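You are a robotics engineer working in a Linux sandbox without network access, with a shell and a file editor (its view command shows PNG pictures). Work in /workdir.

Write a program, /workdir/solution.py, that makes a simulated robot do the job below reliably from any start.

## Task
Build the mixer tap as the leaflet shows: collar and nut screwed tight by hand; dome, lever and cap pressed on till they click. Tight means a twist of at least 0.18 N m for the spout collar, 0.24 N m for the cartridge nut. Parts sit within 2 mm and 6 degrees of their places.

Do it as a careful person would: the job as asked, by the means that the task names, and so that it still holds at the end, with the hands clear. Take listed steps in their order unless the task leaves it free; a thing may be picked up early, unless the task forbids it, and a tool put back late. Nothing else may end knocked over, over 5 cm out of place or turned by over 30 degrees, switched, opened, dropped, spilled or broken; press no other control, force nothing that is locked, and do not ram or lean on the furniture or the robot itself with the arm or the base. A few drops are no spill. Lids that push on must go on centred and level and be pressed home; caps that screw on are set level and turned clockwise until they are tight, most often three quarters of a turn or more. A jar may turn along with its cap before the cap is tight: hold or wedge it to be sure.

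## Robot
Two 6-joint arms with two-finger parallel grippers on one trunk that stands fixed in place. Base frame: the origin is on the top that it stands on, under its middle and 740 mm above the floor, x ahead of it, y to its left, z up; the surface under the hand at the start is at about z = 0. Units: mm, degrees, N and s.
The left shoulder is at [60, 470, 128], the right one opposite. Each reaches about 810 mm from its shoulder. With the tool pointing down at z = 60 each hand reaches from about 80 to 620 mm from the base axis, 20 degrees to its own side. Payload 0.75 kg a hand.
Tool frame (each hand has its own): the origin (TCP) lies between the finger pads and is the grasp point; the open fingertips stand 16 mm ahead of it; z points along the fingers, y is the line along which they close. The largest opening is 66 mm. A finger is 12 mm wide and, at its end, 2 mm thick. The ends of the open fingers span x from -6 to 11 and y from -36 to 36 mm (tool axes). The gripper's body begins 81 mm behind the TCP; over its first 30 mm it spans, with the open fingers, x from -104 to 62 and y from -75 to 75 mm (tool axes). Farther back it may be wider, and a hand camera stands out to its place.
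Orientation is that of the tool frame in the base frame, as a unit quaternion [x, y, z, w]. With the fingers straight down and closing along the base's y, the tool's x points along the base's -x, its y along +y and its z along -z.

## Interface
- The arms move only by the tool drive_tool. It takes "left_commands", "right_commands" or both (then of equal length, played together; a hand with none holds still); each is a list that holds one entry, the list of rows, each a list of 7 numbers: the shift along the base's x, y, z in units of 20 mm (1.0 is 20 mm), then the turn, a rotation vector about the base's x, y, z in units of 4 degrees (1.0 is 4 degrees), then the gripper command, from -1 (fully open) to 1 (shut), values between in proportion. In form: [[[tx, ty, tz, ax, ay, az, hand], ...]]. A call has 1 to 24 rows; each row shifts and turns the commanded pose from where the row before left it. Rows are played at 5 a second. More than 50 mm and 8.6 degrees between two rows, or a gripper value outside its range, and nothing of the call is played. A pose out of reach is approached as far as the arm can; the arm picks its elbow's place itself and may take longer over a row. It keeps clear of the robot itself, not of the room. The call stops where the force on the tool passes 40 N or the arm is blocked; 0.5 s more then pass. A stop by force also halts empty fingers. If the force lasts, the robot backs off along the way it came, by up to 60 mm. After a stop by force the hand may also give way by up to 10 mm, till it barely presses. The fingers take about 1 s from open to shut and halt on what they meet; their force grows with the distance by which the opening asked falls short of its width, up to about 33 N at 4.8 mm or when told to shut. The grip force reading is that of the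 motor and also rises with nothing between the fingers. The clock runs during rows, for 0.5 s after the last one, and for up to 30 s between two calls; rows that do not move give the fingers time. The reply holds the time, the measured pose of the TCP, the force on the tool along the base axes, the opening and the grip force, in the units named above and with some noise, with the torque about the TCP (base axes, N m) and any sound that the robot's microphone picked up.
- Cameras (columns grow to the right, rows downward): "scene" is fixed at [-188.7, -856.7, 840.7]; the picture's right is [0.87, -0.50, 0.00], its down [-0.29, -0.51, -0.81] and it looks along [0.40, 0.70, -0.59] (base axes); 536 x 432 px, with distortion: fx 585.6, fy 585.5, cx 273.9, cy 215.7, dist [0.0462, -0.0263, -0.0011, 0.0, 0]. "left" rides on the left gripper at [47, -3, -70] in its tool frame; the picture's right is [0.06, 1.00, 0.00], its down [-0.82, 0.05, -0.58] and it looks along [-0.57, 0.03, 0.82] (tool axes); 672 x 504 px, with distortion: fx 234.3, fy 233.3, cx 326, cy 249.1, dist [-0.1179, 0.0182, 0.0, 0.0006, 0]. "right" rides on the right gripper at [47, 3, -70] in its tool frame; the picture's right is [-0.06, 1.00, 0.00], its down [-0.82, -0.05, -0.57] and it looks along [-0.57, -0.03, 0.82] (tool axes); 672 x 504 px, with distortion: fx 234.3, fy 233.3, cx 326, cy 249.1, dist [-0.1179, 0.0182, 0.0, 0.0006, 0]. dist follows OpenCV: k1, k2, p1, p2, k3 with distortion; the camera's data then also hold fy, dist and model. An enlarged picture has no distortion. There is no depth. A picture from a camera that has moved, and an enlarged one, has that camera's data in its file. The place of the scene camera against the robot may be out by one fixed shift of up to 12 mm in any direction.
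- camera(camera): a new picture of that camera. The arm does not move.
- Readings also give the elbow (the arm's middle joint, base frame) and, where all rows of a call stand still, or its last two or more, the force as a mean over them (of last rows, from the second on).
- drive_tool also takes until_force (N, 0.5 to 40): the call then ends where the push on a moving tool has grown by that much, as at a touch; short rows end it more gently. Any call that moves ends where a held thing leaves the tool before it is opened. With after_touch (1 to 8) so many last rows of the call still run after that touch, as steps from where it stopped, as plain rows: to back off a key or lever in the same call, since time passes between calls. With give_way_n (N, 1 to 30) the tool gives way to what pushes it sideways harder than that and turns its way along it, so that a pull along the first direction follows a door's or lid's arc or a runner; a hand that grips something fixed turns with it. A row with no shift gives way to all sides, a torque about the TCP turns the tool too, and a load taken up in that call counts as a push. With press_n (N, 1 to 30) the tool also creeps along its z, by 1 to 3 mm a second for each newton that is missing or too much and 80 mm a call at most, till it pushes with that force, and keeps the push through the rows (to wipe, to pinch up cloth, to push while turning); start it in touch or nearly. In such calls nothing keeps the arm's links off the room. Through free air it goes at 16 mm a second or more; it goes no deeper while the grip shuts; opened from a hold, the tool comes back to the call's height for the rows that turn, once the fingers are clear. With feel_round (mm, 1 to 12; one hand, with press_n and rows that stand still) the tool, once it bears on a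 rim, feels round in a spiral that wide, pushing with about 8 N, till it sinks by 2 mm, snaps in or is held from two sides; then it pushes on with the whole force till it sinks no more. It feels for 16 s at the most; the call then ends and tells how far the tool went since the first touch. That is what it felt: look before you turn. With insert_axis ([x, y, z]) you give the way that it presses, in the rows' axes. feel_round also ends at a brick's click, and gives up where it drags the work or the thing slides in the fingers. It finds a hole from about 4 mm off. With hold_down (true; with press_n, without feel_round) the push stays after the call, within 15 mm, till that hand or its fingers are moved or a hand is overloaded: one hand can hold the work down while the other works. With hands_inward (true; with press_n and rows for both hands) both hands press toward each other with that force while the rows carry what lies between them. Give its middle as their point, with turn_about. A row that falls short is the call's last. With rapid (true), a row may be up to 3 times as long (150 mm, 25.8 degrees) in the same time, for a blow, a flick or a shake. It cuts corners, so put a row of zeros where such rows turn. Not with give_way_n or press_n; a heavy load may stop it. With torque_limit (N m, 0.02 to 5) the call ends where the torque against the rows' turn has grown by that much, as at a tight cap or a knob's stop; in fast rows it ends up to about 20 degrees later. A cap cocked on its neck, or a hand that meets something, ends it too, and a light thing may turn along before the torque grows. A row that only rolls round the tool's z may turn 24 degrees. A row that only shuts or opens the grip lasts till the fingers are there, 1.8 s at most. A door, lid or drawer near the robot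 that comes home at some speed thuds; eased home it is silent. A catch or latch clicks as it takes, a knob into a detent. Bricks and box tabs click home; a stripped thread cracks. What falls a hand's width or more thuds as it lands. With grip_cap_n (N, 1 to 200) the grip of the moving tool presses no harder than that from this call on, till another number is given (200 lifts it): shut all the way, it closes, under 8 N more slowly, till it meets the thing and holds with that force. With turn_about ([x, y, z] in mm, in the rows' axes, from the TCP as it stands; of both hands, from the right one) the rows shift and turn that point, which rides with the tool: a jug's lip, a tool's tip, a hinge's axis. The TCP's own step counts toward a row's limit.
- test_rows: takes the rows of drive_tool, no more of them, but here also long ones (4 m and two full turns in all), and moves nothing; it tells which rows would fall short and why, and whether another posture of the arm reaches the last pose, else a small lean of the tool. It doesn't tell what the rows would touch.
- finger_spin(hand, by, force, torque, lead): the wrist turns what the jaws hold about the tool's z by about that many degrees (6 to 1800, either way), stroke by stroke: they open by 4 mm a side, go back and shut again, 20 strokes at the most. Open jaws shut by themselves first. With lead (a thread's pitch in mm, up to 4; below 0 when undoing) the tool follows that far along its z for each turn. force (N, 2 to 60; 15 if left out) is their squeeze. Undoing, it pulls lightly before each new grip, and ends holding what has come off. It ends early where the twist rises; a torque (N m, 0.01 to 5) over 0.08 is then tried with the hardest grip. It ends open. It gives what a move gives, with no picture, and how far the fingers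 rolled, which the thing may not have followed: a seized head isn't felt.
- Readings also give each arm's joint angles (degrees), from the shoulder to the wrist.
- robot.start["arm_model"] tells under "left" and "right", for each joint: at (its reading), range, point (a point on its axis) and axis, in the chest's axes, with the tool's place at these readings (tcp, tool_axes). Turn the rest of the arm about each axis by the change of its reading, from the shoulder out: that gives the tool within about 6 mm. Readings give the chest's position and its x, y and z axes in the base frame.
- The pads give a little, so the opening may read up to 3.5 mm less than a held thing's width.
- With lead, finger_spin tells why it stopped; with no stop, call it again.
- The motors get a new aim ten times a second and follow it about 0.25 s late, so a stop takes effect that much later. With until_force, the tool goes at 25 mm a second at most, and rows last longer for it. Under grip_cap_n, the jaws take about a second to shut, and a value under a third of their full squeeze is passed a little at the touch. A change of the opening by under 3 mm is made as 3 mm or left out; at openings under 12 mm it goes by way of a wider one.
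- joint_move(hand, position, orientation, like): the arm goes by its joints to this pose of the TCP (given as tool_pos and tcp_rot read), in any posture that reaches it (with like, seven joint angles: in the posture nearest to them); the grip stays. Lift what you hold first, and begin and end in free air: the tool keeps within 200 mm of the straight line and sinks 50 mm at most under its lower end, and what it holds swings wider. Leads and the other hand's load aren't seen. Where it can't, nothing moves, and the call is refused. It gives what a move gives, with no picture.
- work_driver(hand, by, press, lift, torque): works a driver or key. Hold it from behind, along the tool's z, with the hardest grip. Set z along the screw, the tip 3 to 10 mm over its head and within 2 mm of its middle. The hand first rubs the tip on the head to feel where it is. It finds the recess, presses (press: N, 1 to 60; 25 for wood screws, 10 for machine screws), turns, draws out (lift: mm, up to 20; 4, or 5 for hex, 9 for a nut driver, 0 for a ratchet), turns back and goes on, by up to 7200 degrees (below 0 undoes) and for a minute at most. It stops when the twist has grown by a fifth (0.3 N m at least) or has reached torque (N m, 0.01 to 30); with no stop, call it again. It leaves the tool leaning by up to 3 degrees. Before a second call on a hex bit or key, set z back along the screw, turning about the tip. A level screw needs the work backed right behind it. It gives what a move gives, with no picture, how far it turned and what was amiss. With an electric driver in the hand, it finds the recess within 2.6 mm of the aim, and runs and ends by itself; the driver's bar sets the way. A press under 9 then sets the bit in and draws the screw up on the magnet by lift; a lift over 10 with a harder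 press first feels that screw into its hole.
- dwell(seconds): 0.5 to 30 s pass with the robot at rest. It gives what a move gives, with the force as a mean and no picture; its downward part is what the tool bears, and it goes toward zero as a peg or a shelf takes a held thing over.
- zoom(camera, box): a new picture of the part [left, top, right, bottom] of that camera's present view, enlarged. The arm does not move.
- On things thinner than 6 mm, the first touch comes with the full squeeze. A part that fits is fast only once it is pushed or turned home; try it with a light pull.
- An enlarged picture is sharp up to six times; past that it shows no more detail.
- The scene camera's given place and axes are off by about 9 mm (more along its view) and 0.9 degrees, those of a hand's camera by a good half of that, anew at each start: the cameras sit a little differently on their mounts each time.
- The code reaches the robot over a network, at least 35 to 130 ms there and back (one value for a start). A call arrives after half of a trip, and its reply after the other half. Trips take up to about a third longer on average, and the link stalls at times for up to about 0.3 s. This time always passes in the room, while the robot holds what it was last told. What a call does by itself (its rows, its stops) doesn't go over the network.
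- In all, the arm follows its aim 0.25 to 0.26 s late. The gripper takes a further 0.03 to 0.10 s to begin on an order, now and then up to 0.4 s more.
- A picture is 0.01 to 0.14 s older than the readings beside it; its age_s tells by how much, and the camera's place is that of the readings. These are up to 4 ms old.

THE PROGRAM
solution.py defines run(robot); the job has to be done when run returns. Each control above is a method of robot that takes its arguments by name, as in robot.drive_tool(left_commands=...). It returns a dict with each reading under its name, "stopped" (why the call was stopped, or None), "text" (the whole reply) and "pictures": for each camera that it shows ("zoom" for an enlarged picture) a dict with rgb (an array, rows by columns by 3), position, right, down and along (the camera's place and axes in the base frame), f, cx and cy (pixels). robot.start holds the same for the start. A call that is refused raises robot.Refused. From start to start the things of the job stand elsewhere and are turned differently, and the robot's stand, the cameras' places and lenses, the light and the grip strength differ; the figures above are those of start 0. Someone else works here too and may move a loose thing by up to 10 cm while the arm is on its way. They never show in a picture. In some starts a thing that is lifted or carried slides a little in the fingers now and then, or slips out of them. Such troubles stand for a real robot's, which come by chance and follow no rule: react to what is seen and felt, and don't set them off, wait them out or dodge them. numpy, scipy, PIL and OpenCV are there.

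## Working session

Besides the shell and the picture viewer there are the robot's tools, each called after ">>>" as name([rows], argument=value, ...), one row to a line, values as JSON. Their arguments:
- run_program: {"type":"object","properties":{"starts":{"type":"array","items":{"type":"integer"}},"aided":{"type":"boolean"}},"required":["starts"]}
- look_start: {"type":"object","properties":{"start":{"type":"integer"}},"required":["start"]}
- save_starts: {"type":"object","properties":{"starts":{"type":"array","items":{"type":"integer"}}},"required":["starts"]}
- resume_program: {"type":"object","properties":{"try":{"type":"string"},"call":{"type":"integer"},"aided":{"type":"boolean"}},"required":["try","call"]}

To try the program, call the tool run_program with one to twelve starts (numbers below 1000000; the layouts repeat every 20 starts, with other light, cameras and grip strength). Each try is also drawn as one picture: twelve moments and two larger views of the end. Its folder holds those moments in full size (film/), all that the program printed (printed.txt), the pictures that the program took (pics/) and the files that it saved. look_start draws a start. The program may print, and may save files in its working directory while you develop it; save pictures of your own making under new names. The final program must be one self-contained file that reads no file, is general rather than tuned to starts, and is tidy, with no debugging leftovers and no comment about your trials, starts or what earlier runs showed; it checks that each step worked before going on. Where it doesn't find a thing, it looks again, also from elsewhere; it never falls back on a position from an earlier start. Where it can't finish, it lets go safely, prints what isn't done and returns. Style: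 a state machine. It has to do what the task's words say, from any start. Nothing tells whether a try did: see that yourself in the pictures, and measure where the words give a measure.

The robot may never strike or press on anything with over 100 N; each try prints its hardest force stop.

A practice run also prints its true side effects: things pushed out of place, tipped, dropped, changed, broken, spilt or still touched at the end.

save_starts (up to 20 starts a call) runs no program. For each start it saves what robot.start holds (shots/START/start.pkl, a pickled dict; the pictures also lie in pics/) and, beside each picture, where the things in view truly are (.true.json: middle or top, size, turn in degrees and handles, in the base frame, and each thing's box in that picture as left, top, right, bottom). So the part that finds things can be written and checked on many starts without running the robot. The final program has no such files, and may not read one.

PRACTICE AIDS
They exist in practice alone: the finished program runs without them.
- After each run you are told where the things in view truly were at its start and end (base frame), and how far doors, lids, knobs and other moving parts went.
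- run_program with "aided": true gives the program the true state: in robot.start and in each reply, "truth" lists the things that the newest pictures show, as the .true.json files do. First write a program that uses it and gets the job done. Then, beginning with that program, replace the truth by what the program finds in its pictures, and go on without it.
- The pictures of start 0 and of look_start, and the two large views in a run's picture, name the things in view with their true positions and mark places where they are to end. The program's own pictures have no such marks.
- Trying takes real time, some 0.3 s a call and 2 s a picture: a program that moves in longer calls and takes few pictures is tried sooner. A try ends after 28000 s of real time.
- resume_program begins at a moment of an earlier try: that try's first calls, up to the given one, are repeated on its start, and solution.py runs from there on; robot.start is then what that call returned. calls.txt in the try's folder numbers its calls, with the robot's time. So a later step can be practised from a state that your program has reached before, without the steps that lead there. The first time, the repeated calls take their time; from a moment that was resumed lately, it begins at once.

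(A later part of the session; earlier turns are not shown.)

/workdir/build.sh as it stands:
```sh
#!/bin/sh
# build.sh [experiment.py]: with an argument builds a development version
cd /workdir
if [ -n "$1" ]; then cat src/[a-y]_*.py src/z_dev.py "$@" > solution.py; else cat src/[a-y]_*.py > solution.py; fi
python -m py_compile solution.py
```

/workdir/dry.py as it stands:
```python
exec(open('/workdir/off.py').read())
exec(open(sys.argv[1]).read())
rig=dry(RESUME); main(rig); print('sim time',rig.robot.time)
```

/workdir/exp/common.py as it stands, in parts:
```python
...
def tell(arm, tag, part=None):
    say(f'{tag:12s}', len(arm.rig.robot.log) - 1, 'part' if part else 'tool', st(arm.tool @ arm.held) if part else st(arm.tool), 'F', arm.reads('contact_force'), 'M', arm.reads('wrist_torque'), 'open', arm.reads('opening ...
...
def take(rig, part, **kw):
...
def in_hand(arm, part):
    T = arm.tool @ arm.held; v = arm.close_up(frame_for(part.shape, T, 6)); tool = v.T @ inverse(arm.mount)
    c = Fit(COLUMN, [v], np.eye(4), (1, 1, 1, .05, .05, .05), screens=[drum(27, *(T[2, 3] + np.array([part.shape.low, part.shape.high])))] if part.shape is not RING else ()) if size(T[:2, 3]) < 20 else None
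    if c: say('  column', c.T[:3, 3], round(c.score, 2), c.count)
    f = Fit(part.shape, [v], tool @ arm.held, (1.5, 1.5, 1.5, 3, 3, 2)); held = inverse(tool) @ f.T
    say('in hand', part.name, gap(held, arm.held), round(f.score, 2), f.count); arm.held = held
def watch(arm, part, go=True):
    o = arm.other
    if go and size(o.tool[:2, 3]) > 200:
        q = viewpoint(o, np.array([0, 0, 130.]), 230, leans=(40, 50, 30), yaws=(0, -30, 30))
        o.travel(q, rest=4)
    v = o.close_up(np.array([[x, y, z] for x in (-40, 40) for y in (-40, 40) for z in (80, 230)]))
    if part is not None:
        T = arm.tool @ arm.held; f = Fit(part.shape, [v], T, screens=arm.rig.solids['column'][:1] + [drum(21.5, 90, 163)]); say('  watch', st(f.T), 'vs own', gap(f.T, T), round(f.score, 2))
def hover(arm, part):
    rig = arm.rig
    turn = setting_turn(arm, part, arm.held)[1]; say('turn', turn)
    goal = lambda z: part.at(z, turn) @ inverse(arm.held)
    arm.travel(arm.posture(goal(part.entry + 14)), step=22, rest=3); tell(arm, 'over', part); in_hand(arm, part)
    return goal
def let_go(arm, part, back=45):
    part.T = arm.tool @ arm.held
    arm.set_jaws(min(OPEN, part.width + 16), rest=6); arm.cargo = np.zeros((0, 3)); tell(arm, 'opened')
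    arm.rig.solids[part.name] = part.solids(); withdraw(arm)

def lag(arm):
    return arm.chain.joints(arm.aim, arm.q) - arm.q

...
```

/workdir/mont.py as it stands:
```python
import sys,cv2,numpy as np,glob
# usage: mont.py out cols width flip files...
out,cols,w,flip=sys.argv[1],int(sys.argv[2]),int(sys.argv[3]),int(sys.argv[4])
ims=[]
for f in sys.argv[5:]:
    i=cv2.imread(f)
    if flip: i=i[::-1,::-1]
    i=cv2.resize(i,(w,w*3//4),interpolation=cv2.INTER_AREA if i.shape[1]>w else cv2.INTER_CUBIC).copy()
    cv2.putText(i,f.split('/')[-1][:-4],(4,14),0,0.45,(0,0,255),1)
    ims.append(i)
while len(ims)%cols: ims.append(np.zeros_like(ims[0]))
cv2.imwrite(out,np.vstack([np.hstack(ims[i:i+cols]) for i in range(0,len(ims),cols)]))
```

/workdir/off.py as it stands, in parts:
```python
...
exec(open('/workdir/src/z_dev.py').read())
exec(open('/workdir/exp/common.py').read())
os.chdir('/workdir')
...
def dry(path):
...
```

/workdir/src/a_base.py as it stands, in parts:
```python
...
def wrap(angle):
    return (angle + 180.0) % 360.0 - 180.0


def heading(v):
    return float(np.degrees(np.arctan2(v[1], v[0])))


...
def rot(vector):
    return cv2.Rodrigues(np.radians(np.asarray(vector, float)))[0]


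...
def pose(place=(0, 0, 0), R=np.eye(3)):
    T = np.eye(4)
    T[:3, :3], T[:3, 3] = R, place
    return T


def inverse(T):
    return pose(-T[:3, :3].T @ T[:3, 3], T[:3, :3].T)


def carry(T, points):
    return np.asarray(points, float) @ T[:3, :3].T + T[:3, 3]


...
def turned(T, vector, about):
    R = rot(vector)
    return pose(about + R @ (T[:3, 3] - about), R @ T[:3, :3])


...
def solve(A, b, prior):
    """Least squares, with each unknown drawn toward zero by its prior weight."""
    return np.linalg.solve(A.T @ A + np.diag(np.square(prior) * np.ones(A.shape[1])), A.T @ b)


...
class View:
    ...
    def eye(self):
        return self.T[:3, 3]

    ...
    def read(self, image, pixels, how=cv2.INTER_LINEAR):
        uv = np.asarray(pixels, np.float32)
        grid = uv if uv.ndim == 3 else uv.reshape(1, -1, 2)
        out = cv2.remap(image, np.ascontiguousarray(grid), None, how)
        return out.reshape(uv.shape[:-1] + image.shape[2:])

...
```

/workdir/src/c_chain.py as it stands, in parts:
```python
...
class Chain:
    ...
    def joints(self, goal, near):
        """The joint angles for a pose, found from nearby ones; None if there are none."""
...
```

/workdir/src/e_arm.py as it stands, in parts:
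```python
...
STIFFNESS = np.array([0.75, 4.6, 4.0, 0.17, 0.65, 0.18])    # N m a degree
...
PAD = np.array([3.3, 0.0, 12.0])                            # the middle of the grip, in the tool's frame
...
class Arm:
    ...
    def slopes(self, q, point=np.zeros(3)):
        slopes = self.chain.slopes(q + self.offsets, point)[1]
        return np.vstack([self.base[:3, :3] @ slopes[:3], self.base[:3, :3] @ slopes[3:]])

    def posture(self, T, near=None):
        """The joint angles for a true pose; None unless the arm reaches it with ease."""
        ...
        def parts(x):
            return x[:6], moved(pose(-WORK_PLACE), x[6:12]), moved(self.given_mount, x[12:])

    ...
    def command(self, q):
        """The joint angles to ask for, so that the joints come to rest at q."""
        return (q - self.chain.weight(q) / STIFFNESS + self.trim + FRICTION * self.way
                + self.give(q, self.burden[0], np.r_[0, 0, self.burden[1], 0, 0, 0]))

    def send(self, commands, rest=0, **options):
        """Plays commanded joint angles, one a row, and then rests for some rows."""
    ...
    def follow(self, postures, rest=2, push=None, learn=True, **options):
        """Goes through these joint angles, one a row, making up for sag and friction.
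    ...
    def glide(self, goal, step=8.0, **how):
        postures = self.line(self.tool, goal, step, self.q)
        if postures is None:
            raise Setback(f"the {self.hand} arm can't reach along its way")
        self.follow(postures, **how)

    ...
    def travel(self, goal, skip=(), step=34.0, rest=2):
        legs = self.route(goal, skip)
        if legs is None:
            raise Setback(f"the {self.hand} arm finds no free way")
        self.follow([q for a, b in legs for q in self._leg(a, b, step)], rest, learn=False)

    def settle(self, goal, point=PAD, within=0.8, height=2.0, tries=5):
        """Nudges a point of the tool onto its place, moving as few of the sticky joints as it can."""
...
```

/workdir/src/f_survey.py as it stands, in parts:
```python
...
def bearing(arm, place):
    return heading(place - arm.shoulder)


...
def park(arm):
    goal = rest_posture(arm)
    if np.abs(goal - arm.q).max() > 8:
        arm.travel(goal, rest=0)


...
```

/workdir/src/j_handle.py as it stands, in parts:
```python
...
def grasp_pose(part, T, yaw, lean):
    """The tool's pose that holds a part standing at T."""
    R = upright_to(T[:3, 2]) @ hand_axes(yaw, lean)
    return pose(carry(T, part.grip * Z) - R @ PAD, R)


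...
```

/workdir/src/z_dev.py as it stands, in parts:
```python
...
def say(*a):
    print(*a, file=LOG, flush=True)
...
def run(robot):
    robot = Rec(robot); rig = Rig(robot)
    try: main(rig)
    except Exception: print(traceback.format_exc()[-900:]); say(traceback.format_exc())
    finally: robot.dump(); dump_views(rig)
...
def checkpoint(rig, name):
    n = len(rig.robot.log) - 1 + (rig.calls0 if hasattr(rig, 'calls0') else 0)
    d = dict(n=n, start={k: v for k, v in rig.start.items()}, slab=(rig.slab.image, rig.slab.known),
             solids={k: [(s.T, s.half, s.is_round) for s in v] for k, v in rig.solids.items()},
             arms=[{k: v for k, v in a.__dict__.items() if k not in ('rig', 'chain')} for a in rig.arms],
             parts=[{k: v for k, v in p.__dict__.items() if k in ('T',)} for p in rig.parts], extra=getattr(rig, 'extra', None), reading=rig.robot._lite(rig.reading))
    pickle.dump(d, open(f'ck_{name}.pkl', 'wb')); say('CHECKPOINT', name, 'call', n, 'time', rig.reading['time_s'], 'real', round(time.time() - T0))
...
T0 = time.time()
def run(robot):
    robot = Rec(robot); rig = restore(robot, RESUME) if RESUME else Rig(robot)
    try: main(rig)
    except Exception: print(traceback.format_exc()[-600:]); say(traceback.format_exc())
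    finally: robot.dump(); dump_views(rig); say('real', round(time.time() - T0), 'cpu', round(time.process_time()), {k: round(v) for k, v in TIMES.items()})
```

View /workdir/v/m.png

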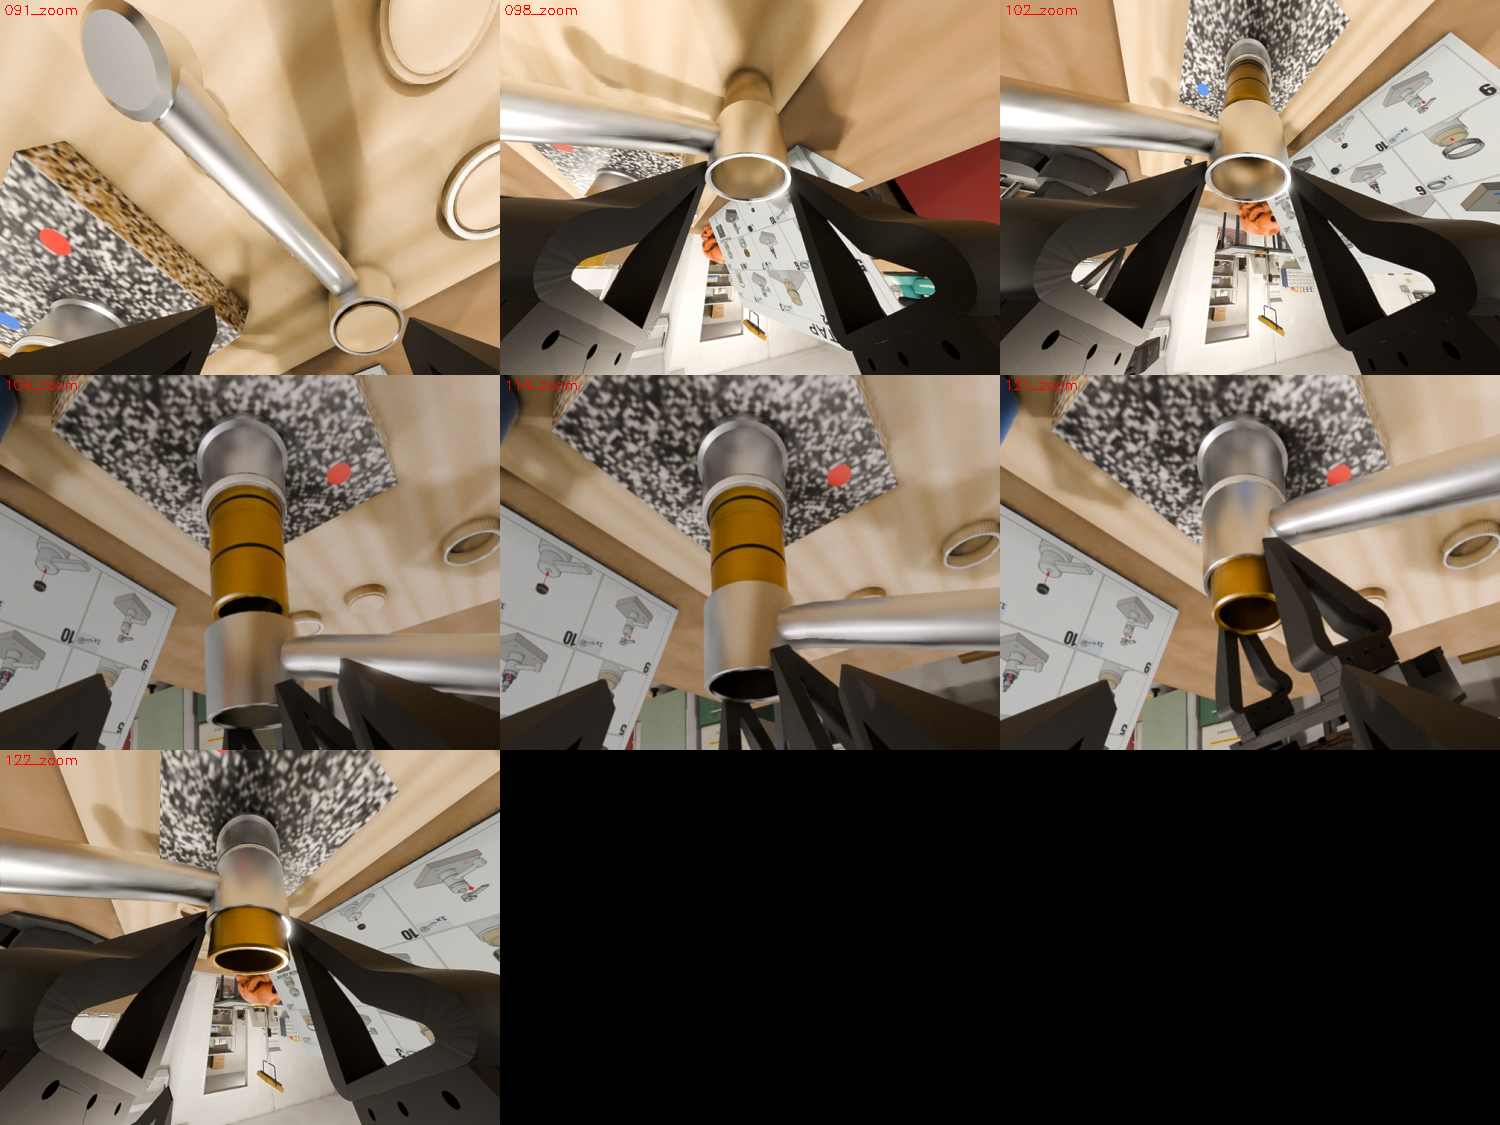

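```bash
cd /workdir; cat >> exp/common.py <<'EOF'
def descend_to(arm, part, goal, zs, step=3):
    arm.glide(goal(part.entry + 4), 3); ok = arm.settle(goal(part.entry + 4), arm.held[:3, 3], 0.9, tries=3); tell(arm, f'hover {ok}', part)
    for z in zs:
        arm.glide(goal(z), step, learn=False); tell(arm, f'down {z}', part)
def yaw_of(T): return heading(T[:3, 1]) - 90
def load(arm, point):
    """wrench that the tool exerts, from the joints' lag"""
    q = arm.q; tau = (arm.chain.joints(arm.aim, q) - arm.command(q)) * STIFFNESS; S = arm.slopes(q, point)
    return np.linalg.solve(np.vstack([np.degrees(S[:3]) / 1000, S[3:]]).T, tau)
def twist(arm, part, angle, force=3, rate=4, rest=2, **kw):
    P = arm.tool @ arm.held; T0 = pose(P[2, 3] * Z, rot(heading(P[:3, 0]) * Z)) @ inverse(arm.held); qs = []; q = arm.q
    n = int(abs(angle) / rate + 0.99)
    for s in np.arange(1, n + 1) / n:
        q = arm.posture(turned(T0, -angle * s * Z, np.zeros(3)), q); qs.append(q)
    arm.follow(qs, rest=rest, push=(arm.held[:3, 3], [np.array([0, 0, -force, 0, 0, 0.])] * n), **kw)
    tell(arm, f'twist {angle}', part); say('      load', load(arm, arm.held[:3, 3]), 'yaw', round(yaw_of(arm.tool), 1), 'lost', round(wrap(yaw_of(arm.tool) - yaw_of(T0) + angle), 2))
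EOF
cat > exp/e4.py <<'EOF'
RESUME='/workdir/runs/013_start0/ck_spout_down.pkl'
def main(rig):
    arm = rig.arms[0]; let_go(arm, rig.parts[1]); watch(arm, rig.parts[1], False) if 0 else None
    part = rig.parts[2]; arm = take(rig, part, park=False) if 0 else take(rig, part); goal = hover(arm, part)
    descend_to(arm, part, goal, (157, 147)); let_go(arm, part); watch(arm, None, False); checkpoint(rig, 'ring2')
    part = rig.parts[3]; arm = take(rig, part, leans=[30]); goal = hover(arm, part, 45); checkpoint(rig, 'collar_over')
    descend_to(arm, part, goal, (157, 150, 144)); in_hand(arm, part); watch(arm, part, False); checkpoint(rig, 'collar_on')
    for k in range(6): twist(arm, part, 15)
    in_hand(arm, part); watch(arm, part, False); checkpoint(rig, 'collar_90')
EOF
python - <<'EOF'
s=open('exp/common.py').read()
s=s.replace("def hover(arm, part):","def hover(arm, part, ahead=None):").replace("say('turn', turn)","say('turn', turn)\n    if ahead is not None: turn = bearing(arm, np.zeros(3)) + ahead - yaw_of(inverse(arm.held))")
open('exp/common.py','w').write(s)
EOF
python dry.py exp/e4.py | grep -v "^ "; ./build.sh exp/common.py exp/e4.py
```

```text
opened       1 tool [ -0.58   2.25 143.02  86.15 133.19 -16.71] F [-0.6  1.3  2.6] M [ 0.05  0.01 -0.02] open 66.0 32.7
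plan upper slide ring left 62.052147461030415 25.000101130931284 2.2
examine upper slide ring [0. 0. 0. 0. 0. 0.] 0.6 100
closed       7 part [100.  270.   24.5   0.    0.    0. ] F [-0.6  1.3  2.6] M [ 0.05  0.01 -0.02] open 0.0 32.7
lifted       8 part [100.  270.   44.5  -0.   -0.    0. ] F [-0.6  1.3  2.6] M [ 0.05  0.01 -0.02] open 0.0 32.7
in hand upper slide ring [ 0.  0.  0. -0.  0. -0.] 0.6 100
turn -119.8364317069339
over         11 part [  -0.      0.    177.      0.     -0.   -119.84] F [-0.6  1.3  2.6] M [ 0.05  0.01 -0.02] open 0.0 32.7
in hand upper slide ring [ 0.  0.  0.  0. -0.  0.] 0.6 100
hover True   12 part [  -0.      0.    167.     -0.      0.   -119.84] F [-0.6  1.3  2.6] M [ 0.05  0.01 -0.02] open 0.0 32.7
down 157     13 part [  -0.      0.    157.     -0.      0.   -119.84] F [-0.6  1.3  2.6] M [ 0.05  0.01 -0.02] open 0.0 32.7
down 147     14 part [  -0.      0.    147.     -0.      0.   -119.84] F [-0.6  1.3  2.6] M [ 0.05  0.01 -0.02] open 0.0 32.7
opened       15 tool [ -1.11   1.76 162.27  75.98 137.68 -16.84] F [-0.6  1.3  2.6] M [ 0.05  0.01 -0.02] open 66.0 32.7
plan collar left 38.62542046438554 30.00007146309793 0.2
examine collar [0. 0. 0. 0. 0. 0.] 0.6 100
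closed       20 part [-109.  239.   12.    0.    0.    0.] F [-0.6  1.3  2.6] M [ 0.05  0.01 -0.02] open 0.0 32.7
lifted       21 part [-109.  239.   32.   -0.    0.    0.] F [-0.6  1.3  2.6] M [ 0.05  0.01 -0.02] open 0.0 32.7
in hand collar [ 0.  0.  0. -0.  0.  0.] 0.6 100
turn -96.40968375619846
over         23 part [ -0.     0.   177.    -0.    -0.   -51.41] F [-0.6  1.3  2.6] M [ 0.05  0.01 -0.02] open 0.0 32.7
in hand collar [ 0.  0.  0.  0. -0.  0.] 0.6 100
hover True   24 part [ -0.     0.   167.    -0.     0.   -51.41] F [-0.6  1.3  2.6] M [ 0.05  0.01 -0.02] open 0.0 32.7
down 157     25 part [ -0.     0.   157.    -0.     0.   -51.41] F [-0.6  1.3  2.6] M [ 0.05  0.01 -0.02] open 0.0 32.7
down 150     26 part [ -0.     0.   150.    -0.     0.   -51.41] F [-0.6  1.3  2.6] M [ 0.05  0.01 -0.02] open 0.0 32.7
down 144     27 part [ -0.     0.   144.    -0.    -0.   -51.41] F [-0.6  1.3  2.6] M [ 0.05  0.01 -0.02] open 0.0 32.7
in hand collar [0. 0. 0. 0. 0. 0.] 0.6 100
twist 15     28 part [ -3.99   0.72 136.9   -0.39   1.44 -66.19] F [-0.6  1.3  2.6] M [ 0.05  0.01 -0.02] open 0.0 32.7
twist 15     29 part [ -2.78   1.6  130.16  -0.13   1.31 -81.04] F [-0.6  1.3  2.6] M [ 0.05  0.01 -0.02] open 0.0 32.7
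twist 15     30 part [ -1.69   2.39 123.55   0.21   1.26 -96.06] F [-0.6  1.3  2.6] M [ 0.05  0.01 -0.02] open 0.0 32.7
twist 15     31 part [  -0.64    3.13  116.85    0.57    1.29 -111.26] F [-0.6  1.3  2.6] M [ 0.05  0.01 -0.02] open 0.0 32.7
twist 15     32 part [   0.47    3.9   109.84    0.94    1.41 -126.59] F [-0.6  1.3  2.6] M [ 0.05  0.01 -0.02] open 0.0 32.7
twist 15     33 part [   1.6     4.61  102.4     1.26    1.67 -141.92] F [-0.6  1.3  2.6] M [ 0.05  0.01 -0.02] open 0.0 32.7
in hand collar [ 0.  0.  0. -0.  0.  0.] 0.6 100
sim time 85.90000000000002
```

>>> resume_program(try="013_start0", call=93, aided=true)

```text
start 0: the program ran to its end; ended at 353 s after 57 calls; force stops 0; side effects: mixer collar is still touched; picture: runs/014_start0/film.png
truly, at the start (base frame, mm): slide ring middle [470.0, 255.0, 27.0], turned 180.0 degrees; tap spout middle [416.0, 155.0, 52.0], turned -90.0 degrees; slide ring middle [380.0, 255.0, 27.0], turned 180.0 degrees; tap cartridge middle [479.0, -133.0, 54.0], turned 5.0 degrees; spout collar middle [261.0, 224.0, 19.0], turned 115.0 degrees; cartridge nut middle [420.0, -175.0, 23.0], turned -90.0 degrees; dome cover middle [488.0, -208.0, 22.0], turned -101.0 degrees; tap lever middle [447.0, -275.0, 32.0], turned -90.0 degrees; lever cap middle [330.0, -265.0, 26.0], turned -90.0 degrees; tap body middle [370.0, -15.0, 87.0], turned -90.0 degrees; tap parts board middle [370.0, -15.0, 31.0], turned -90.0 degrees; mixer tap leaflet middle [672.0, -90.0, 133.0], turned -93.0 degrees
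truly, at the end (base frame, mm): slide ring middle [369.0, -14.0, 146.0], turned 62.0 degrees; tap spout middle [295.0, -15.0, 135.0], turned -90.0 degrees; slide ring middle [370.0, -15.0, 93.0], turned 66.0 degrees; tap cartridge middle [479.0, -133.0, 54.0], turned 5.0 degrees; spout collar middle [370.0, -15.0, 160.0], turned -22.0 degrees; cartridge nut middle [420.0, -175.0, 23.0], turned -90.0 degrees; dome cover middle [488.0, -208.0, 22.0], turned -101.0 degrees; tap lever middle [447.0, -275.0, 32.0], turned -90.0 degrees; lever cap middle [330.0, -265.0, 26.0], turned -90.0 degrees; tap body middle [370.0, -15.0, 87.0], turned -90.0 degrees; tap parts board middle [370.0, -15.0, 31.0], turned -90.0 degrees; mixer tap leaflet middle [672.0, -90.0, 133.0], turned -93.0 degrees
```

```bash
cd /workdir; cat runs/014_start0/log.txt; python mont.py v/m.png 4 400 0 $(ls runs/014_start0/pics/*zoom.png | tail -n +2)
```

```text
opened       1 tool [ -0.86   2.08 148.48  85.73 132.69 -17.11] F [-1.   0.7 -0.1] M [ 0.05  0.   -0.02] open 65.5 0.1
plan upper slide ring left 62.052147461030415 25.000101130931284 1.9
examine upper slide ring [ 0.05 -0.3   0.78 -0.07 -0.37 -0.01] 0.56 283
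  miss [-0.65 -0.95 -1.15 -0.29  0.29 -0.18]
  miss [-0.48 -0.74  0.15 -0.24  0.5  -0.13] True
closed       15 part [100.05 269.7   25.28  -0.07  -0.37  -0.01] F [ 3.6 -2.8  0.4] M [0.11 0.01 0.07] open 50.6 33.0
lifted       16 part [ 99.25 270.55  44.01  -0.16  -0.17   0.28] F [-0.3  0.  -3.6] M [-0.09 -0.04 -0.02] open 50.6 32.9
in hand upper slide ring [-1.15 -0.38  0.66 -0.17 -0.03  0.08] 0.6 227
turn -120.23949710361373
over         20 part [  -1.82   -3.15  176.6    -0.82   -0.3  -120.26] F [ 4.2 -5.4  1. ] M [0.09 0.02 0.  ] open 50.6 32.7
  column [-0.16 -0.51 -0.41] 0.56 197
in hand upper slide ring [-0.03  0.    0.09 -0.09 -0.15  0.05] 0.63 227
hover False  25 part [  -1.31   -0.71  169.95   -0.65   -0.17 -120.  ] F [-0.1  0.4 -1.9] M [-0.09 -0.01 -0.02] open 50.6 32.8
down 157     26 part [   0.13   -2.07  160.36   -0.32   -0.47 -120.23] F [-0.6  0.4  6.3] M [0.21 0.05 0.03] open 50.6 32.8
down 147     27 part [   0.91   -2.34  156.15    0.13   -1.47 -120.34] F [-0.5  0.9 11.8] M [ 0.23  0.01 -0.04] open 50.4 32.4
opened       28 tool [ -1.14   1.64 161.91  75.92 137.85 -17.8 ] F [ 0.5 -0.1  0.8] M [-0.02 -0.04 -0.02] open 65.9 0.1
CHECKPOINT ring2 call 123 time 296.9 real 233
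plan collar left 38.62542046438554 30.00007146309793 0.2
examine collar [-0.15  0.67  1.05  0.01 -0.09  0.  ] 0.61 281
  miss [-0.18 -0.62 -0.89 -0.34  0.34  0.16]
  miss [-0.18 -0.62 -0.89 -0.34  0.34  0.16] True
closed       35 part [-109.15  239.67   13.05    0.01   -0.09    0.  ] F [-1.6 -1.5  3.7] M [-0.01  0.15  0.05] open 50.4 32.7
lifted       36 part [-109.28  241.01   33.95   -0.01   -0.17    0.06] F [ 0.5  0.1 -2.8] M [-0.08  0.02  0.  ] open 50.4 33.6
in hand collar [-0.75  0.27  1.26 -0.12 -0.57  0.06] 0.62 176
turn -96.01522521687508
over         39 part [  2.04  -1.36 177.98   0.13  -0.28 -51.04] F [-2.5  5.  -2.7] M [0.   0.   0.01] open 50.4 32.8
  column [-0.03 -0.55  0.45] 0.4 98
in hand collar [-0.06  0.03  0.07  0.09 -0.02 -0.05] 0.61 173
CHECKPOINT collar_over call 133 time 323.8 real 277
hover False  44 part [  3.78   1.27 169.78   0.23  -0.9  -50.33] F [ 2.9 -0.1  0.8] M [-0.42  0.19 -0.19] open 50.4 32.8
down 157     45 part [  4.39   1.15 162.33  -0.32  -1.11 -50.56] F [ 2.1  0.2 10.1] M [-0.11  0.3  -0.04] open 50.4 32.9
down 150     46 part [  4.64   0.78 161.9   -0.75  -1.65 -50.29] F [ 0.8  1.9 13.8] M [-0.33  0.43 -0.1 ] open 50.4 32.8
down 144     47 part [  5.16   0.11 161.19  -1.08  -2.04 -50.37] F [ 0.3  4.2 14.4] M [-0.26  0.32 -0.04] open 50.4 32.9
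  column [-0.03 -0.64 -0.  ] 0.43 14
in hand collar [ 0.44 -0.07 -0.31  0.5   4.29 -0.36] 0.61 175
  watch [  2.89  -0.2  162.31  -3.26   4.22 -50.38] vs own [-1.73 -0.36  1.09  0.37  2.06 -0.08] 0.4
CHECKPOINT collar_on call 142 time 340.4 real 332
twist 15     50 part [  1.24   0.18 161.83  -1.13  -0.2  -64.58] F [ 6.7 -8.5  3. ] M [-0.06 -0.15  0.08] open 50.4 32.6
      load [  4.34 -10.35   0.78   2.5    1.3    0.85] yaw -26.4 lost 0.82
twist 15     51 part [  0.35   0.32 161.4   -0.77  -0.3  -78.99] F [ 6.6 -7.5  4.1] M [-0.01 -0.12  0.06] open 50.4 32.5
      load [  8.61 -16.45   4.28   4.08   2.47   0.76] yaw -40.8 lost 0.58
twist 15     52 part [ -0.31   0.08 160.41  -0.47  -0.12 -93.83] F [ 4.7 -5.5  1.3] M [-0.08 -0.11  0.04] open 50.4 32.8
      load [  6.34 -10.75   2.38   2.84   1.66   0.15] yaw -55.6 lost 0.16
twist 15     53 part [  -0.9    -0.68  157.26   -0.32    0.37 -108.78] F [ 2.4 -2.3  1.9] M [-0.06 -0.12  0.03] open 50.2 33.1
      load [-1.77  2.54 -1.5  -0.26 -0.29  0.11] yaw -70.6 lost 0.05
twist 15     54 part [  -0.98   -0.27  152.67    0.03    0.15 -123.81] F [-0.1  0.4  0.5] M [ 0.07 -0.15  0.1 ] open 50.2 32.8
      load [  8.84 -10.41   5.08   3.19   1.99  -1.03] yaw -85.6 lost -0.03
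twist 15     55 part [  -1.42   -0.27  152.73    0.03    0.   -138.35] F [-1.9  2.2  3.9] M [ 0.06 -0.01  0.09] open 50.2 32.8
      load [ 14.01 -14.7    2.99   3.57   2.7   -2.15] yaw -100.2 lost 0.46
  column [ 2.71  0.99 -0.  ] 0.47 20
in hand collar [-0.28 -0.02 -0.04  0.11 -0.37 -0.07] 0.52 177
  watch [  -0.5    -0.1   154.11   -0.57   -0.46 -138.35] vs own [ 0.99  0.38  1.19 -0.16  0.12  0.  ] 0.5
CHECKPOINT collar_90 call 150 time 352.6 real 384
real 384 cpu 14 {'drive_tool': 227, 'n_drive_tool': 46, 'zoom': 19, 'n_zoom': 11}
```

View /workdir/v/m.png

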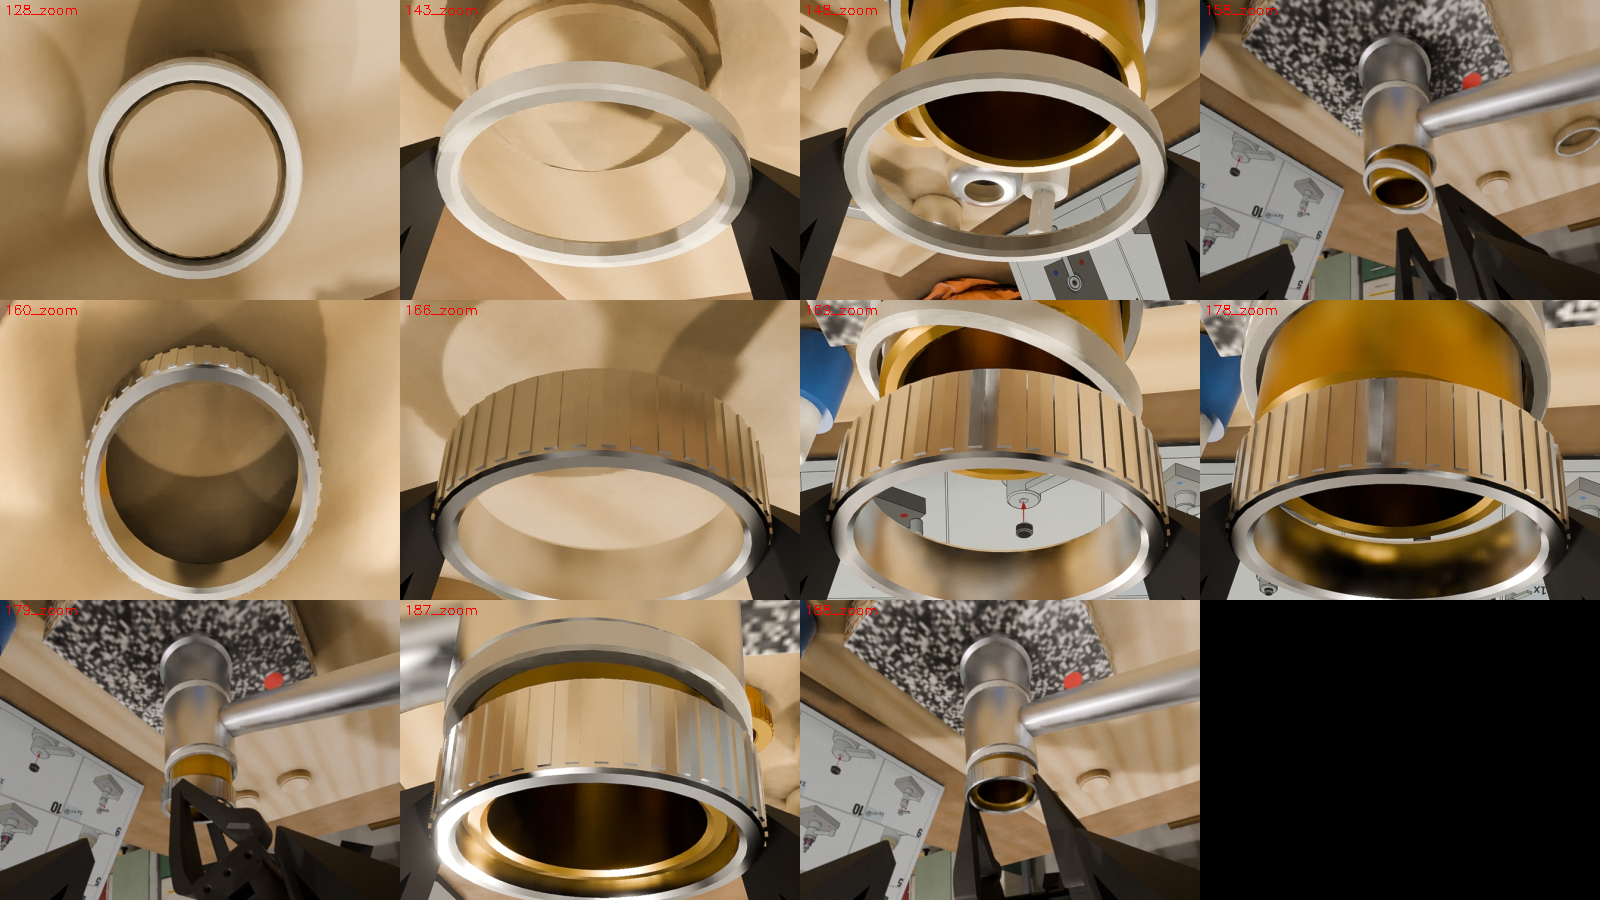

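```bash
cd /workdir
cat > exp/e5.py <<'EOF'
RESUME='/workdir/runs/010_start0/ck_survey.pkl'
def main(rig):
    part = rig.parts[0]
    for arm in rig.arms:
        park(arm.other)
        goal = grasp_pose(part, pose(200 * Z), bearing(arm, np.zeros(3)) + 10, 28); qg = arm.posture(goal); arm.travel(qg, rest=3)
        say(arm.hand, 'q', qg); say(arm.slopes(qg, PAD)[:3])
        def show(tag): say(f'{tag:10s}', np.round(arm.q - qg, 3), carry(arm.tool, PAD) - carry(goal, PAD), 'lag', lag(arm))
        show('arrive')
        d = np.array([0.35, 0.6, -0.6, 0.9, 0.9, 0.8]); band = np.array([.2, .7, .35, .2, .2, .15]) * np.sign(d)
        arm.way = np.sign(d); c = arm.command(qg)
        for k in range(7):
            back = c - d - 2 * band
            arm.send([back, back, back, c - 0.6 * d, c - 0.25 * d, c], rest=4); show(f'pass {k}')
            if k >= 2: c = c + qg - arm.q
        for j, s in ((0, .05), (3, .12), (4, .12), (2, .1)):
            for k in range(5):
                c = c + np.eye(6)[j] * s * np.sign(d[j]); arm.send([c], rest=3); show(f'J{j+1} +{k}')
        for k in range(4):
            c = c + np.eye(6)[1] * 0.3; arm.send([c - np.eye(6)[1] * .15, c], rest=2); show(f'J2 +{k}')
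EOF
./build.sh exp/common.py exp/e5.py; python dry.py exp/e5.py | head -8
```

```text
left q [59.39 24.45 62.58 -5.38 64.39 10.11]
[[ -8.46   0.7   -1.51  -2.89  -1.54  -0.04]
 [ -5.34  -1.05   2.67  -1.71   2.93  -0.04]
 [ -0.07 -10.01  -6.88  -0.35  -1.64  -0.  ]]
arrive     [-0. -0.  0.  0. -0.  0.] [-0.  0. -0.] lag [ 0.2  -0.56 -0.64 -0.38 -0.49  0.15]
pass 0     [-0. -0.  0. -0. -0.  0.] [-0.  0. -0.] lag [ 0.2  -0.56 -0.64 -0.02 -0.09  0.15]
pass 1     [-0. -0.  0. -0. -0.  0.] [-0.  0. -0.] lag [ 0.2  -0.56 -0.64 -0.02 -0.09  0.15]
pass 2     [-0. -0.  0. -0. -0.  0.] [-0.  0. -0.] lag [ 0.2  -0.56 -0.64 -0.02 -0.09  0.15]
```

>>> resume_program(try="010_start0", call=32)

```text
start 0: the program ran to its end; ended at 196 s after 66 calls; force stops 0; side effects: none; picture: runs/015_start0/film.png
truly, at the start (base frame, mm): slide ring middle [470.0, 255.0, 27.0], turned 180.0 degrees; tap spout middle [416.0, 155.0, 52.0], turned -90.0 degrees; slide ring middle [380.0, 255.0, 27.0], turned 180.0 degrees; tap cartridge middle [479.0, -133.0, 54.0], turned 5.0 degrees; spout collar middle [261.0, 224.0, 19.0], turned 115.0 degrees; cartridge nut middle [420.0, -175.0, 23.0], turned -90.0 degrees; dome cover middle [488.0, -208.0, 22.0], turned -101.0 degrees; tap lever middle [447.0, -275.0, 32.0], turned -90.0 degrees; lever cap middle [330.0, -265.0, 26.0], turned -90.0 degrees; tap body middle [370.0, -15.0, 87.0], turned -90.0 degrees; tap parts board middle [370.0, -15.0, 31.0], turned -90.0 degrees; mixer tap leaflet middle [672.0, -90.0, 133.0], turned -93.0 degrees
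truly, at the end (base frame, mm): slide ring middle [470.0, 255.0, 27.0], turned 180.0 degrees; tap spout middle [416.0, 155.0, 52.0], turned -90.0 degrees; slide ring middle [380.0, 255.0, 27.0], turned 180.0 degrees; tap cartridge middle [479.0, -133.0, 54.0], turned 5.0 degrees; spout collar middle [261.0, 224.0, 19.0], turned 115.0 degrees; cartridge nut middle [420.0, -175.0, 23.0], turned -90.0 degrees; dome cover middle [488.0, -208.0, 22.0], turned -101.0 degrees; tap lever middle [447.0, -275.0, 32.0], turned -90.0 degrees; lever cap middle [330.0, -265.0, 26.0], turned -90.0 degrees; tap body middle [370.0, -15.0, 87.0], turned -90.0 degrees; tap parts board middle [370.0, -15.0, 31.0], turned -90.0 degrees; mixer tap leaflet middle [672.0, -90.0, 133.0], turned -93.0 degrees
```

```bash
cd /workdir; cat runs/015_start0/log.txt
```

```text
left q [59.39 24.45 62.58 -5.38 64.39 10.11]
[[ -8.46   0.7   -1.51  -2.89  -1.54  -0.04]
 [ -5.34  -1.05   2.67  -1.71   2.93  -0.04]
 [ -0.07 -10.01  -6.88  -0.35  -1.64  -0.  ]]
arrive     [ 0.02 -0.21  0.55 -0.22 -0.28  0.19] [-0.06  1.14 -1.09] lag [ 0.18 -0.35 -1.18 -0.16 -0.21 -0.04]
pass 0     [ 0.05 -0.47  0.75  0.09 -0.45 -0.31] [-1.4   0.79  0.25] lag [ 0.15 -0.09 -1.39 -0.11  0.36  0.46]
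pass 1     [ 0.11 -0.48  0.74 -0.02 -0.35 -0.11] [-1.82  0.9   0.25] lag [ 0.09 -0.09 -1.38  0.    0.26  0.26]
pass 2     [ 0.04 -0.37  0.43 -0.12 -0.07 -0.11] [-0.81  1.36  0.86] lag [ 0.16 -0.19 -1.07  0.09 -0.03  0.26]
pass 3     [ 0.02 -0.01  0.18 -0.02 -0.35  0.09] [ 0.17 -0.6  -0.59] lag [ 0.14 -0.19 -1.26  0.11  0.33  0.17]
pass 4     [-0.1  -0.06  0.02  0.17  0.12  0.09] [0.06 0.66 0.25] lag [ 0.24 -0.12 -1.27 -0.06  0.21  0.08]
pass 5     [ 0.01  0.16 -0.25 -0.02  0.24 -0.41] [ 0.14 -0.11 -0.31] lag [ 0.23 -0.29 -1.03 -0.04 -0.03  0.49]
pass 6     [ 0.02 -0.23  0.45 -0.22 -0.47  0.39] [0.38 0.33 0.09] lag [ 0.22 -0.06 -1.47  0.19  0.44  0.1 ]
J1 +0      [ 0.06  0.14 -0.34  0.06  0.45  0.19] [-0.73 -0.18  0.17] lag [ 0.21 -0.2  -1.13  0.13 -0.   -0.09]
J1 +1      [ 0.06  0.17 -0.41  0.06  0.47  0.19] [-0.7  -0.32  0.3 ] lag [ 0.25 -0.23 -1.07  0.12 -0.03 -0.09]
J1 +2      [ 0.08  0.3  -0.48  0.07  0.49  0.19] [-0.71 -0.71 -0.51] lag [ 0.29 -0.36 -0.99  0.12 -0.05 -0.09]
J1 +3      [ 0.28  0.36 -0.58  0.07  0.51  0.19] [-2.27 -2.06 -0.46] lag [ 0.13 -0.41 -0.89  0.12 -0.07 -0.09]
J1 +4      [ 0.29  0.36 -0.59  0.07  0.5   0.19] [-2.28 -2.14 -0.45] lag [ 0.18 -0.42 -0.88  0.12 -0.06 -0.09]
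J4 +0      [ 0.41  0.38 -0.65  0.28  0.63  0.19] [-3.98 -2.9  -0.45] lag [ 0.06 -0.43 -0.82  0.03 -0.19 -0.09]
J4 +1      [ 0.4   0.39 -0.66  0.27  0.61  0.19] [-3.91 -2.97 -0.45] lag [ 0.06 -0.44 -0.81  0.15 -0.17 -0.09]
J4 +2      [ 0.41  0.39 -0.67  0.28  0.61  0.19] [-3.92 -3.05 -0.45] lag [ 0.06 -0.45 -0.8   0.27 -0.16 -0.09]
J4 +3      [ 0.43  0.42 -0.7   0.48  0.61  0.19] [-4.62 -3.6  -0.61] lag [ 0.04 -0.48 -0.77  0.19 -0.17 -0.09]
J4 +4      [ 0.43  0.43 -0.7   0.48  0.6   0.19] [-4.63 -3.67 -0.61] lag [ 0.04 -0.49 -0.77  0.31 -0.16 -0.09]
J5 +0      [ 0.43  0.44 -0.71  0.48  0.59  0.29] [-4.65 -3.75 -0.71] lag [ 0.03 -0.5  -0.76  0.3  -0.03 -0.19]
J5 +1      [ 0.44  0.44 -0.68  0.48  0.52  0.29] [-4.6  -3.91 -0.8 ] lag [ 0.03 -0.5  -0.79  0.3   0.17 -0.19]
J5 +2      [ 0.45  0.45 -0.67  0.49  0.52  0.29] [-4.7  -3.91 -0.99] lag [ 0.02 -0.51 -0.8   0.3   0.28 -0.19]
J5 +3      [ 0.45  0.46 -0.77  0.49  1.12  0.29] [-5.55 -2.49 -1.37] lag [ 0.01 -0.52 -0.71  0.3  -0.2  -0.19]
J5 +4      [ 0.46  0.47 -0.77  0.49  1.11  0.29] [-5.56 -2.56 -1.37] lag [ 0.01 -0.53 -0.7   0.3  -0.07 -0.19]
J3 +0      [ 0.44  0.5  -0.87  0.58  1.2   0.29] [-5.62 -2.64 -1.24] lag [ 0.03 -0.56 -0.7   0.2  -0.16 -0.19]
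J3 +1      [ 0.46  0.49 -0.86  0.69  1.21  0.29] [-6.11 -2.86 -1.25] lag [ 0.01 -0.55 -0.81  0.1  -0.17 -0.19]
J3 +2      [ 0.45  0.52 -0.88  0.79  1.22  0.29] [-6.3  -3.03 -1.41] lag [ 0.02 -0.58 -0.89 -0.   -0.18 -0.19]
J3 +3      [ 0.44  0.52 -0.95  0.79  1.05  0.29] [-5.85 -3.66 -0.7 ] lag [ 0.03 -0.58 -0.92  0.   -0.01 -0.19]
J3 +4      [ 0.44  0.53 -0.96  0.79  1.04  0.29] [-5.86 -3.74 -0.7 ] lag [ 0.02 -0.59 -1.01  0.    0.   -0.19]
J2 +0      [ 0.45  0.53 -0.97  0.79  1.03  0.29] [-5.87 -3.82 -0.61] lag [ 0.02 -0.29 -1.   -0.    0.01 -0.19]
J2 +1      [ 0.44  0.6  -0.97  0.79  0.94  0.29] [-5.65 -4.15 -1.13] lag [ 0.02 -0.06 -1.    0.    0.1  -0.19]
J2 +2      [ 0.46  1.04 -0.97  0.89  0.93  0.29] [-5.73 -4.88 -5.61] lag [ 0.01 -0.2  -1.   -0.1   0.12 -0.19]
J2 +3      [ 0.46  1.26 -1.07  0.89  1.02  0.29] [-5.66 -5.1  -7.29] lag [ 0.01 -0.12 -0.91 -0.11  0.02 -0.19]
right q [ 51.87  19.72  69.94   9.52  64.73 -10.91]
[[-7.91  0.81 -1.95 -2.63 -2.14 -0.05]
 [ 5.52  1.03 -2.61  1.99 -2.53  0.02]
 [-0.02 -9.64 -6.88  0.36 -1.63  0.  ]]
arrive     [-0.04 -0.41  0.64  0.59 -0.34 -0.29] [-2.11 -0.25  0.36] lag [ 0.23 -0.09 -1.27 -0.06 -0.12  0.14]
pass 0     [ 0.13 -0.39  0.65  0.38 -0.45  0.11] [-2.65  0.49  0.12] lag [ 0.07 -0.12 -1.29  0.15  0.39  0.04]
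pass 1     [-0.01 -0.39  0.65  0.37 -0.45 -0.19] [-1.54 -0.3   0.12] lag [ 0.21 -0.11 -1.29  0.16  0.38  0.34]
pass 2     [ 0.03 -0.41  0.55  0.48 -0.44 -0.09] [-1.92  0.33  1.1 ] lag [ 0.18 -0.09 -1.18  0.05  0.38  0.24]
pass 3     [ 0.15  0.19 -0.26 -0.51  0.15  0.31] [ 0.5   0.29 -0.5 ] lag [ 0.03 -0.28 -0.92  0.57  0.22 -0.07]
pass 4     [-0.19  0.   -0.02  0.47  0.18 -0.19] [-0.09 -0.52 -0.04] lag [ 0.22 -0.29 -0.91  0.09  0.04  0.12]
pass 5     [ 0.04 -0.05  0.03 -0.21  0.06  0.11] [ 0.   -0.47  0.13] lag [ 0.17 -0.24 -0.93  0.31 -0.02  0.01]
pass 6     [ 0.03  0.22 -0.35 -0.02  0.15  0.11] [0.31 0.91 0.05] lag [ 0.14 -0.46 -0.58  0.32 -0.17 -0.1 ]
J1 +0      [ 0.04  0.24 -0.22  0.28 -0.13 -0.29] [-0.1   1.89 -0.46] lag [ 0.16 -0.69 -0.37  0.04 -0.04  0.19]
J1 +1      [ 0.04  0.21 -0.16  0.28 -0.16 -0.29] [-0.24  1.83 -0.59] lag [ 0.2  -0.67 -0.42  0.04 -0.01  0.19]
J1 +2      [ 0.04  0.22 -0.14  0.28 -0.14 -0.29] [-0.32  1.76 -0.78] lag [ 0.25 -0.67 -0.44  0.04 -0.03  0.19]
J1 +3      [ 0.2   0.2  -0.13  0.27 -0.13 -0.09] [-1.64  2.53 -0.79] lag [ 0.14 -0.66 -0.46  0.05 -0.04 -0.01]
J1 +4      [ 0.2   0.21 -0.12  0.27 -0.13 -0.09] [-1.64  2.53 -0.89] lag [ 0.19 -0.67 -0.46  0.05 -0.04 -0.01]
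J4 +0      [ 0.25  0.21 -0.13  0.28 -0.13  0.01] [-2.03  2.81 -0.89] lag [ 0.14 -0.67 -0.46  0.16 -0.04 -0.11]
J4 +1      [ 0.25  0.24 -0.15  0.29 -0.12  0.01] [-1.99  2.86 -0.96] lag [ 0.14 -0.69 -0.43  0.28 -0.05 -0.11]
J4 +2      [ 0.35  0.25 -0.18  0.19 -0.14  0.11] [-2.44  3.4  -0.84] lag [ 0.04 -0.7  -0.4   0.49 -0.02 -0.21]
J4 +3      [ 0.31  0.25  0.07  1.07 -0.21 -0.59] [-4.75  4.41 -2.19] lag [ 0.08 -0.71 -0.65 -0.27  0.04  0.49]
J4 +4      [ 0.31  0.26  0.07  1.07 -0.21 -0.59] [-4.75  4.41 -2.28] lag [ 0.08 -0.72 -0.66 -0.15  0.04  0.49]
J5 +0      [ 0.31  0.26  0.15  1.07 -0.23 -0.59] [-4.88  4.26 -2.7 ] lag [ 0.08 -0.71 -0.73 -0.15  0.18  0.49]
J5 +1      [ 0.33  0.27  0.16  0.98 -0.12 -0.09] [-5.08  3.93 -3.09] lag [ 0.06 -0.72 -0.74 -0.06  0.19 -0.01]
J5 +2      [ 0.33  0.26  0.15  0.98 -0.12 -0.09] [-5.07  3.94 -3.  ] lag [ 0.06 -0.72 -0.74 -0.06  0.31 -0.01]
J5 +3      [ 0.36  0.26  0.16  0.89 -0.11  0.01] [-5.04  3.83 -3.08] lag [ 0.03 -0.71 -0.75  0.04  0.43 -0.11]
J5 +4      [ 0.36  0.23  0.28  0.89 -0.13  0.01] [-5.28  3.55 -3.63] lag [ 0.03 -0.69 -0.86  0.04  0.56 -0.11]
J3 +0      [ 0.37  0.21  0.34  0.89 -0.16  0.01] [-5.41  3.5  -3.76] lag [ 0.02 -0.67 -1.02  0.03  0.59 -0.11]
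J3 +1      [0.37 0.23 0.26 0.89 0.05 0.01] [-5.7   3.18 -3.77] lag [ 0.02 -0.69 -1.04  0.03  0.38 -0.11]
J3 +2      [0.37 0.24 0.18 0.89 0.17 0.01] [-5.78  3.1  -3.46] lag [ 0.03 -0.69 -1.06  0.04  0.26 -0.11]
J3 +3      [ 0.36  0.26 -0.13  0.89  0.35  0.01] [-5.5   3.47 -1.84] lag [ 0.03 -0.72 -0.85  0.04  0.08 -0.11]
J3 +4      [ 0.34  0.29 -0.58  0.89  0.74  0.11] [-5.3   3.59  0.3 ] lag [ 0.05 -0.75 -0.5   0.04 -0.31 -0.21]
J2 +0      [ 0.35  0.29 -0.55  0.89  0.66  0.11] [-5.26  3.75  0.31] lag [ 0.04 -0.44 -0.53  0.04 -0.23 -0.21]
J2 +1      [ 0.38  0.49 -0.45  1.    0.56 -0.39] [-5.57  4.3  -2.23] lag [ 0.01 -0.35 -0.64 -0.07 -0.13  0.29]
J2 +2      [ 0.38  0.57 -0.46  1.    0.47 -0.39] [-5.27  4.62 -2.75] lag [ 0.01 -0.13 -0.63 -0.07 -0.03  0.29]
J2 +3      [ 0.38  0.95 -0.46  1.    0.47 -0.39] [-5.    4.98 -6.42] lag [ 0.01 -0.21 -0.63 -0.07 -0.04  0.29]
real 135 cpu 2 {'drive_tool': 133, 'n_drive_tool': 66}
```

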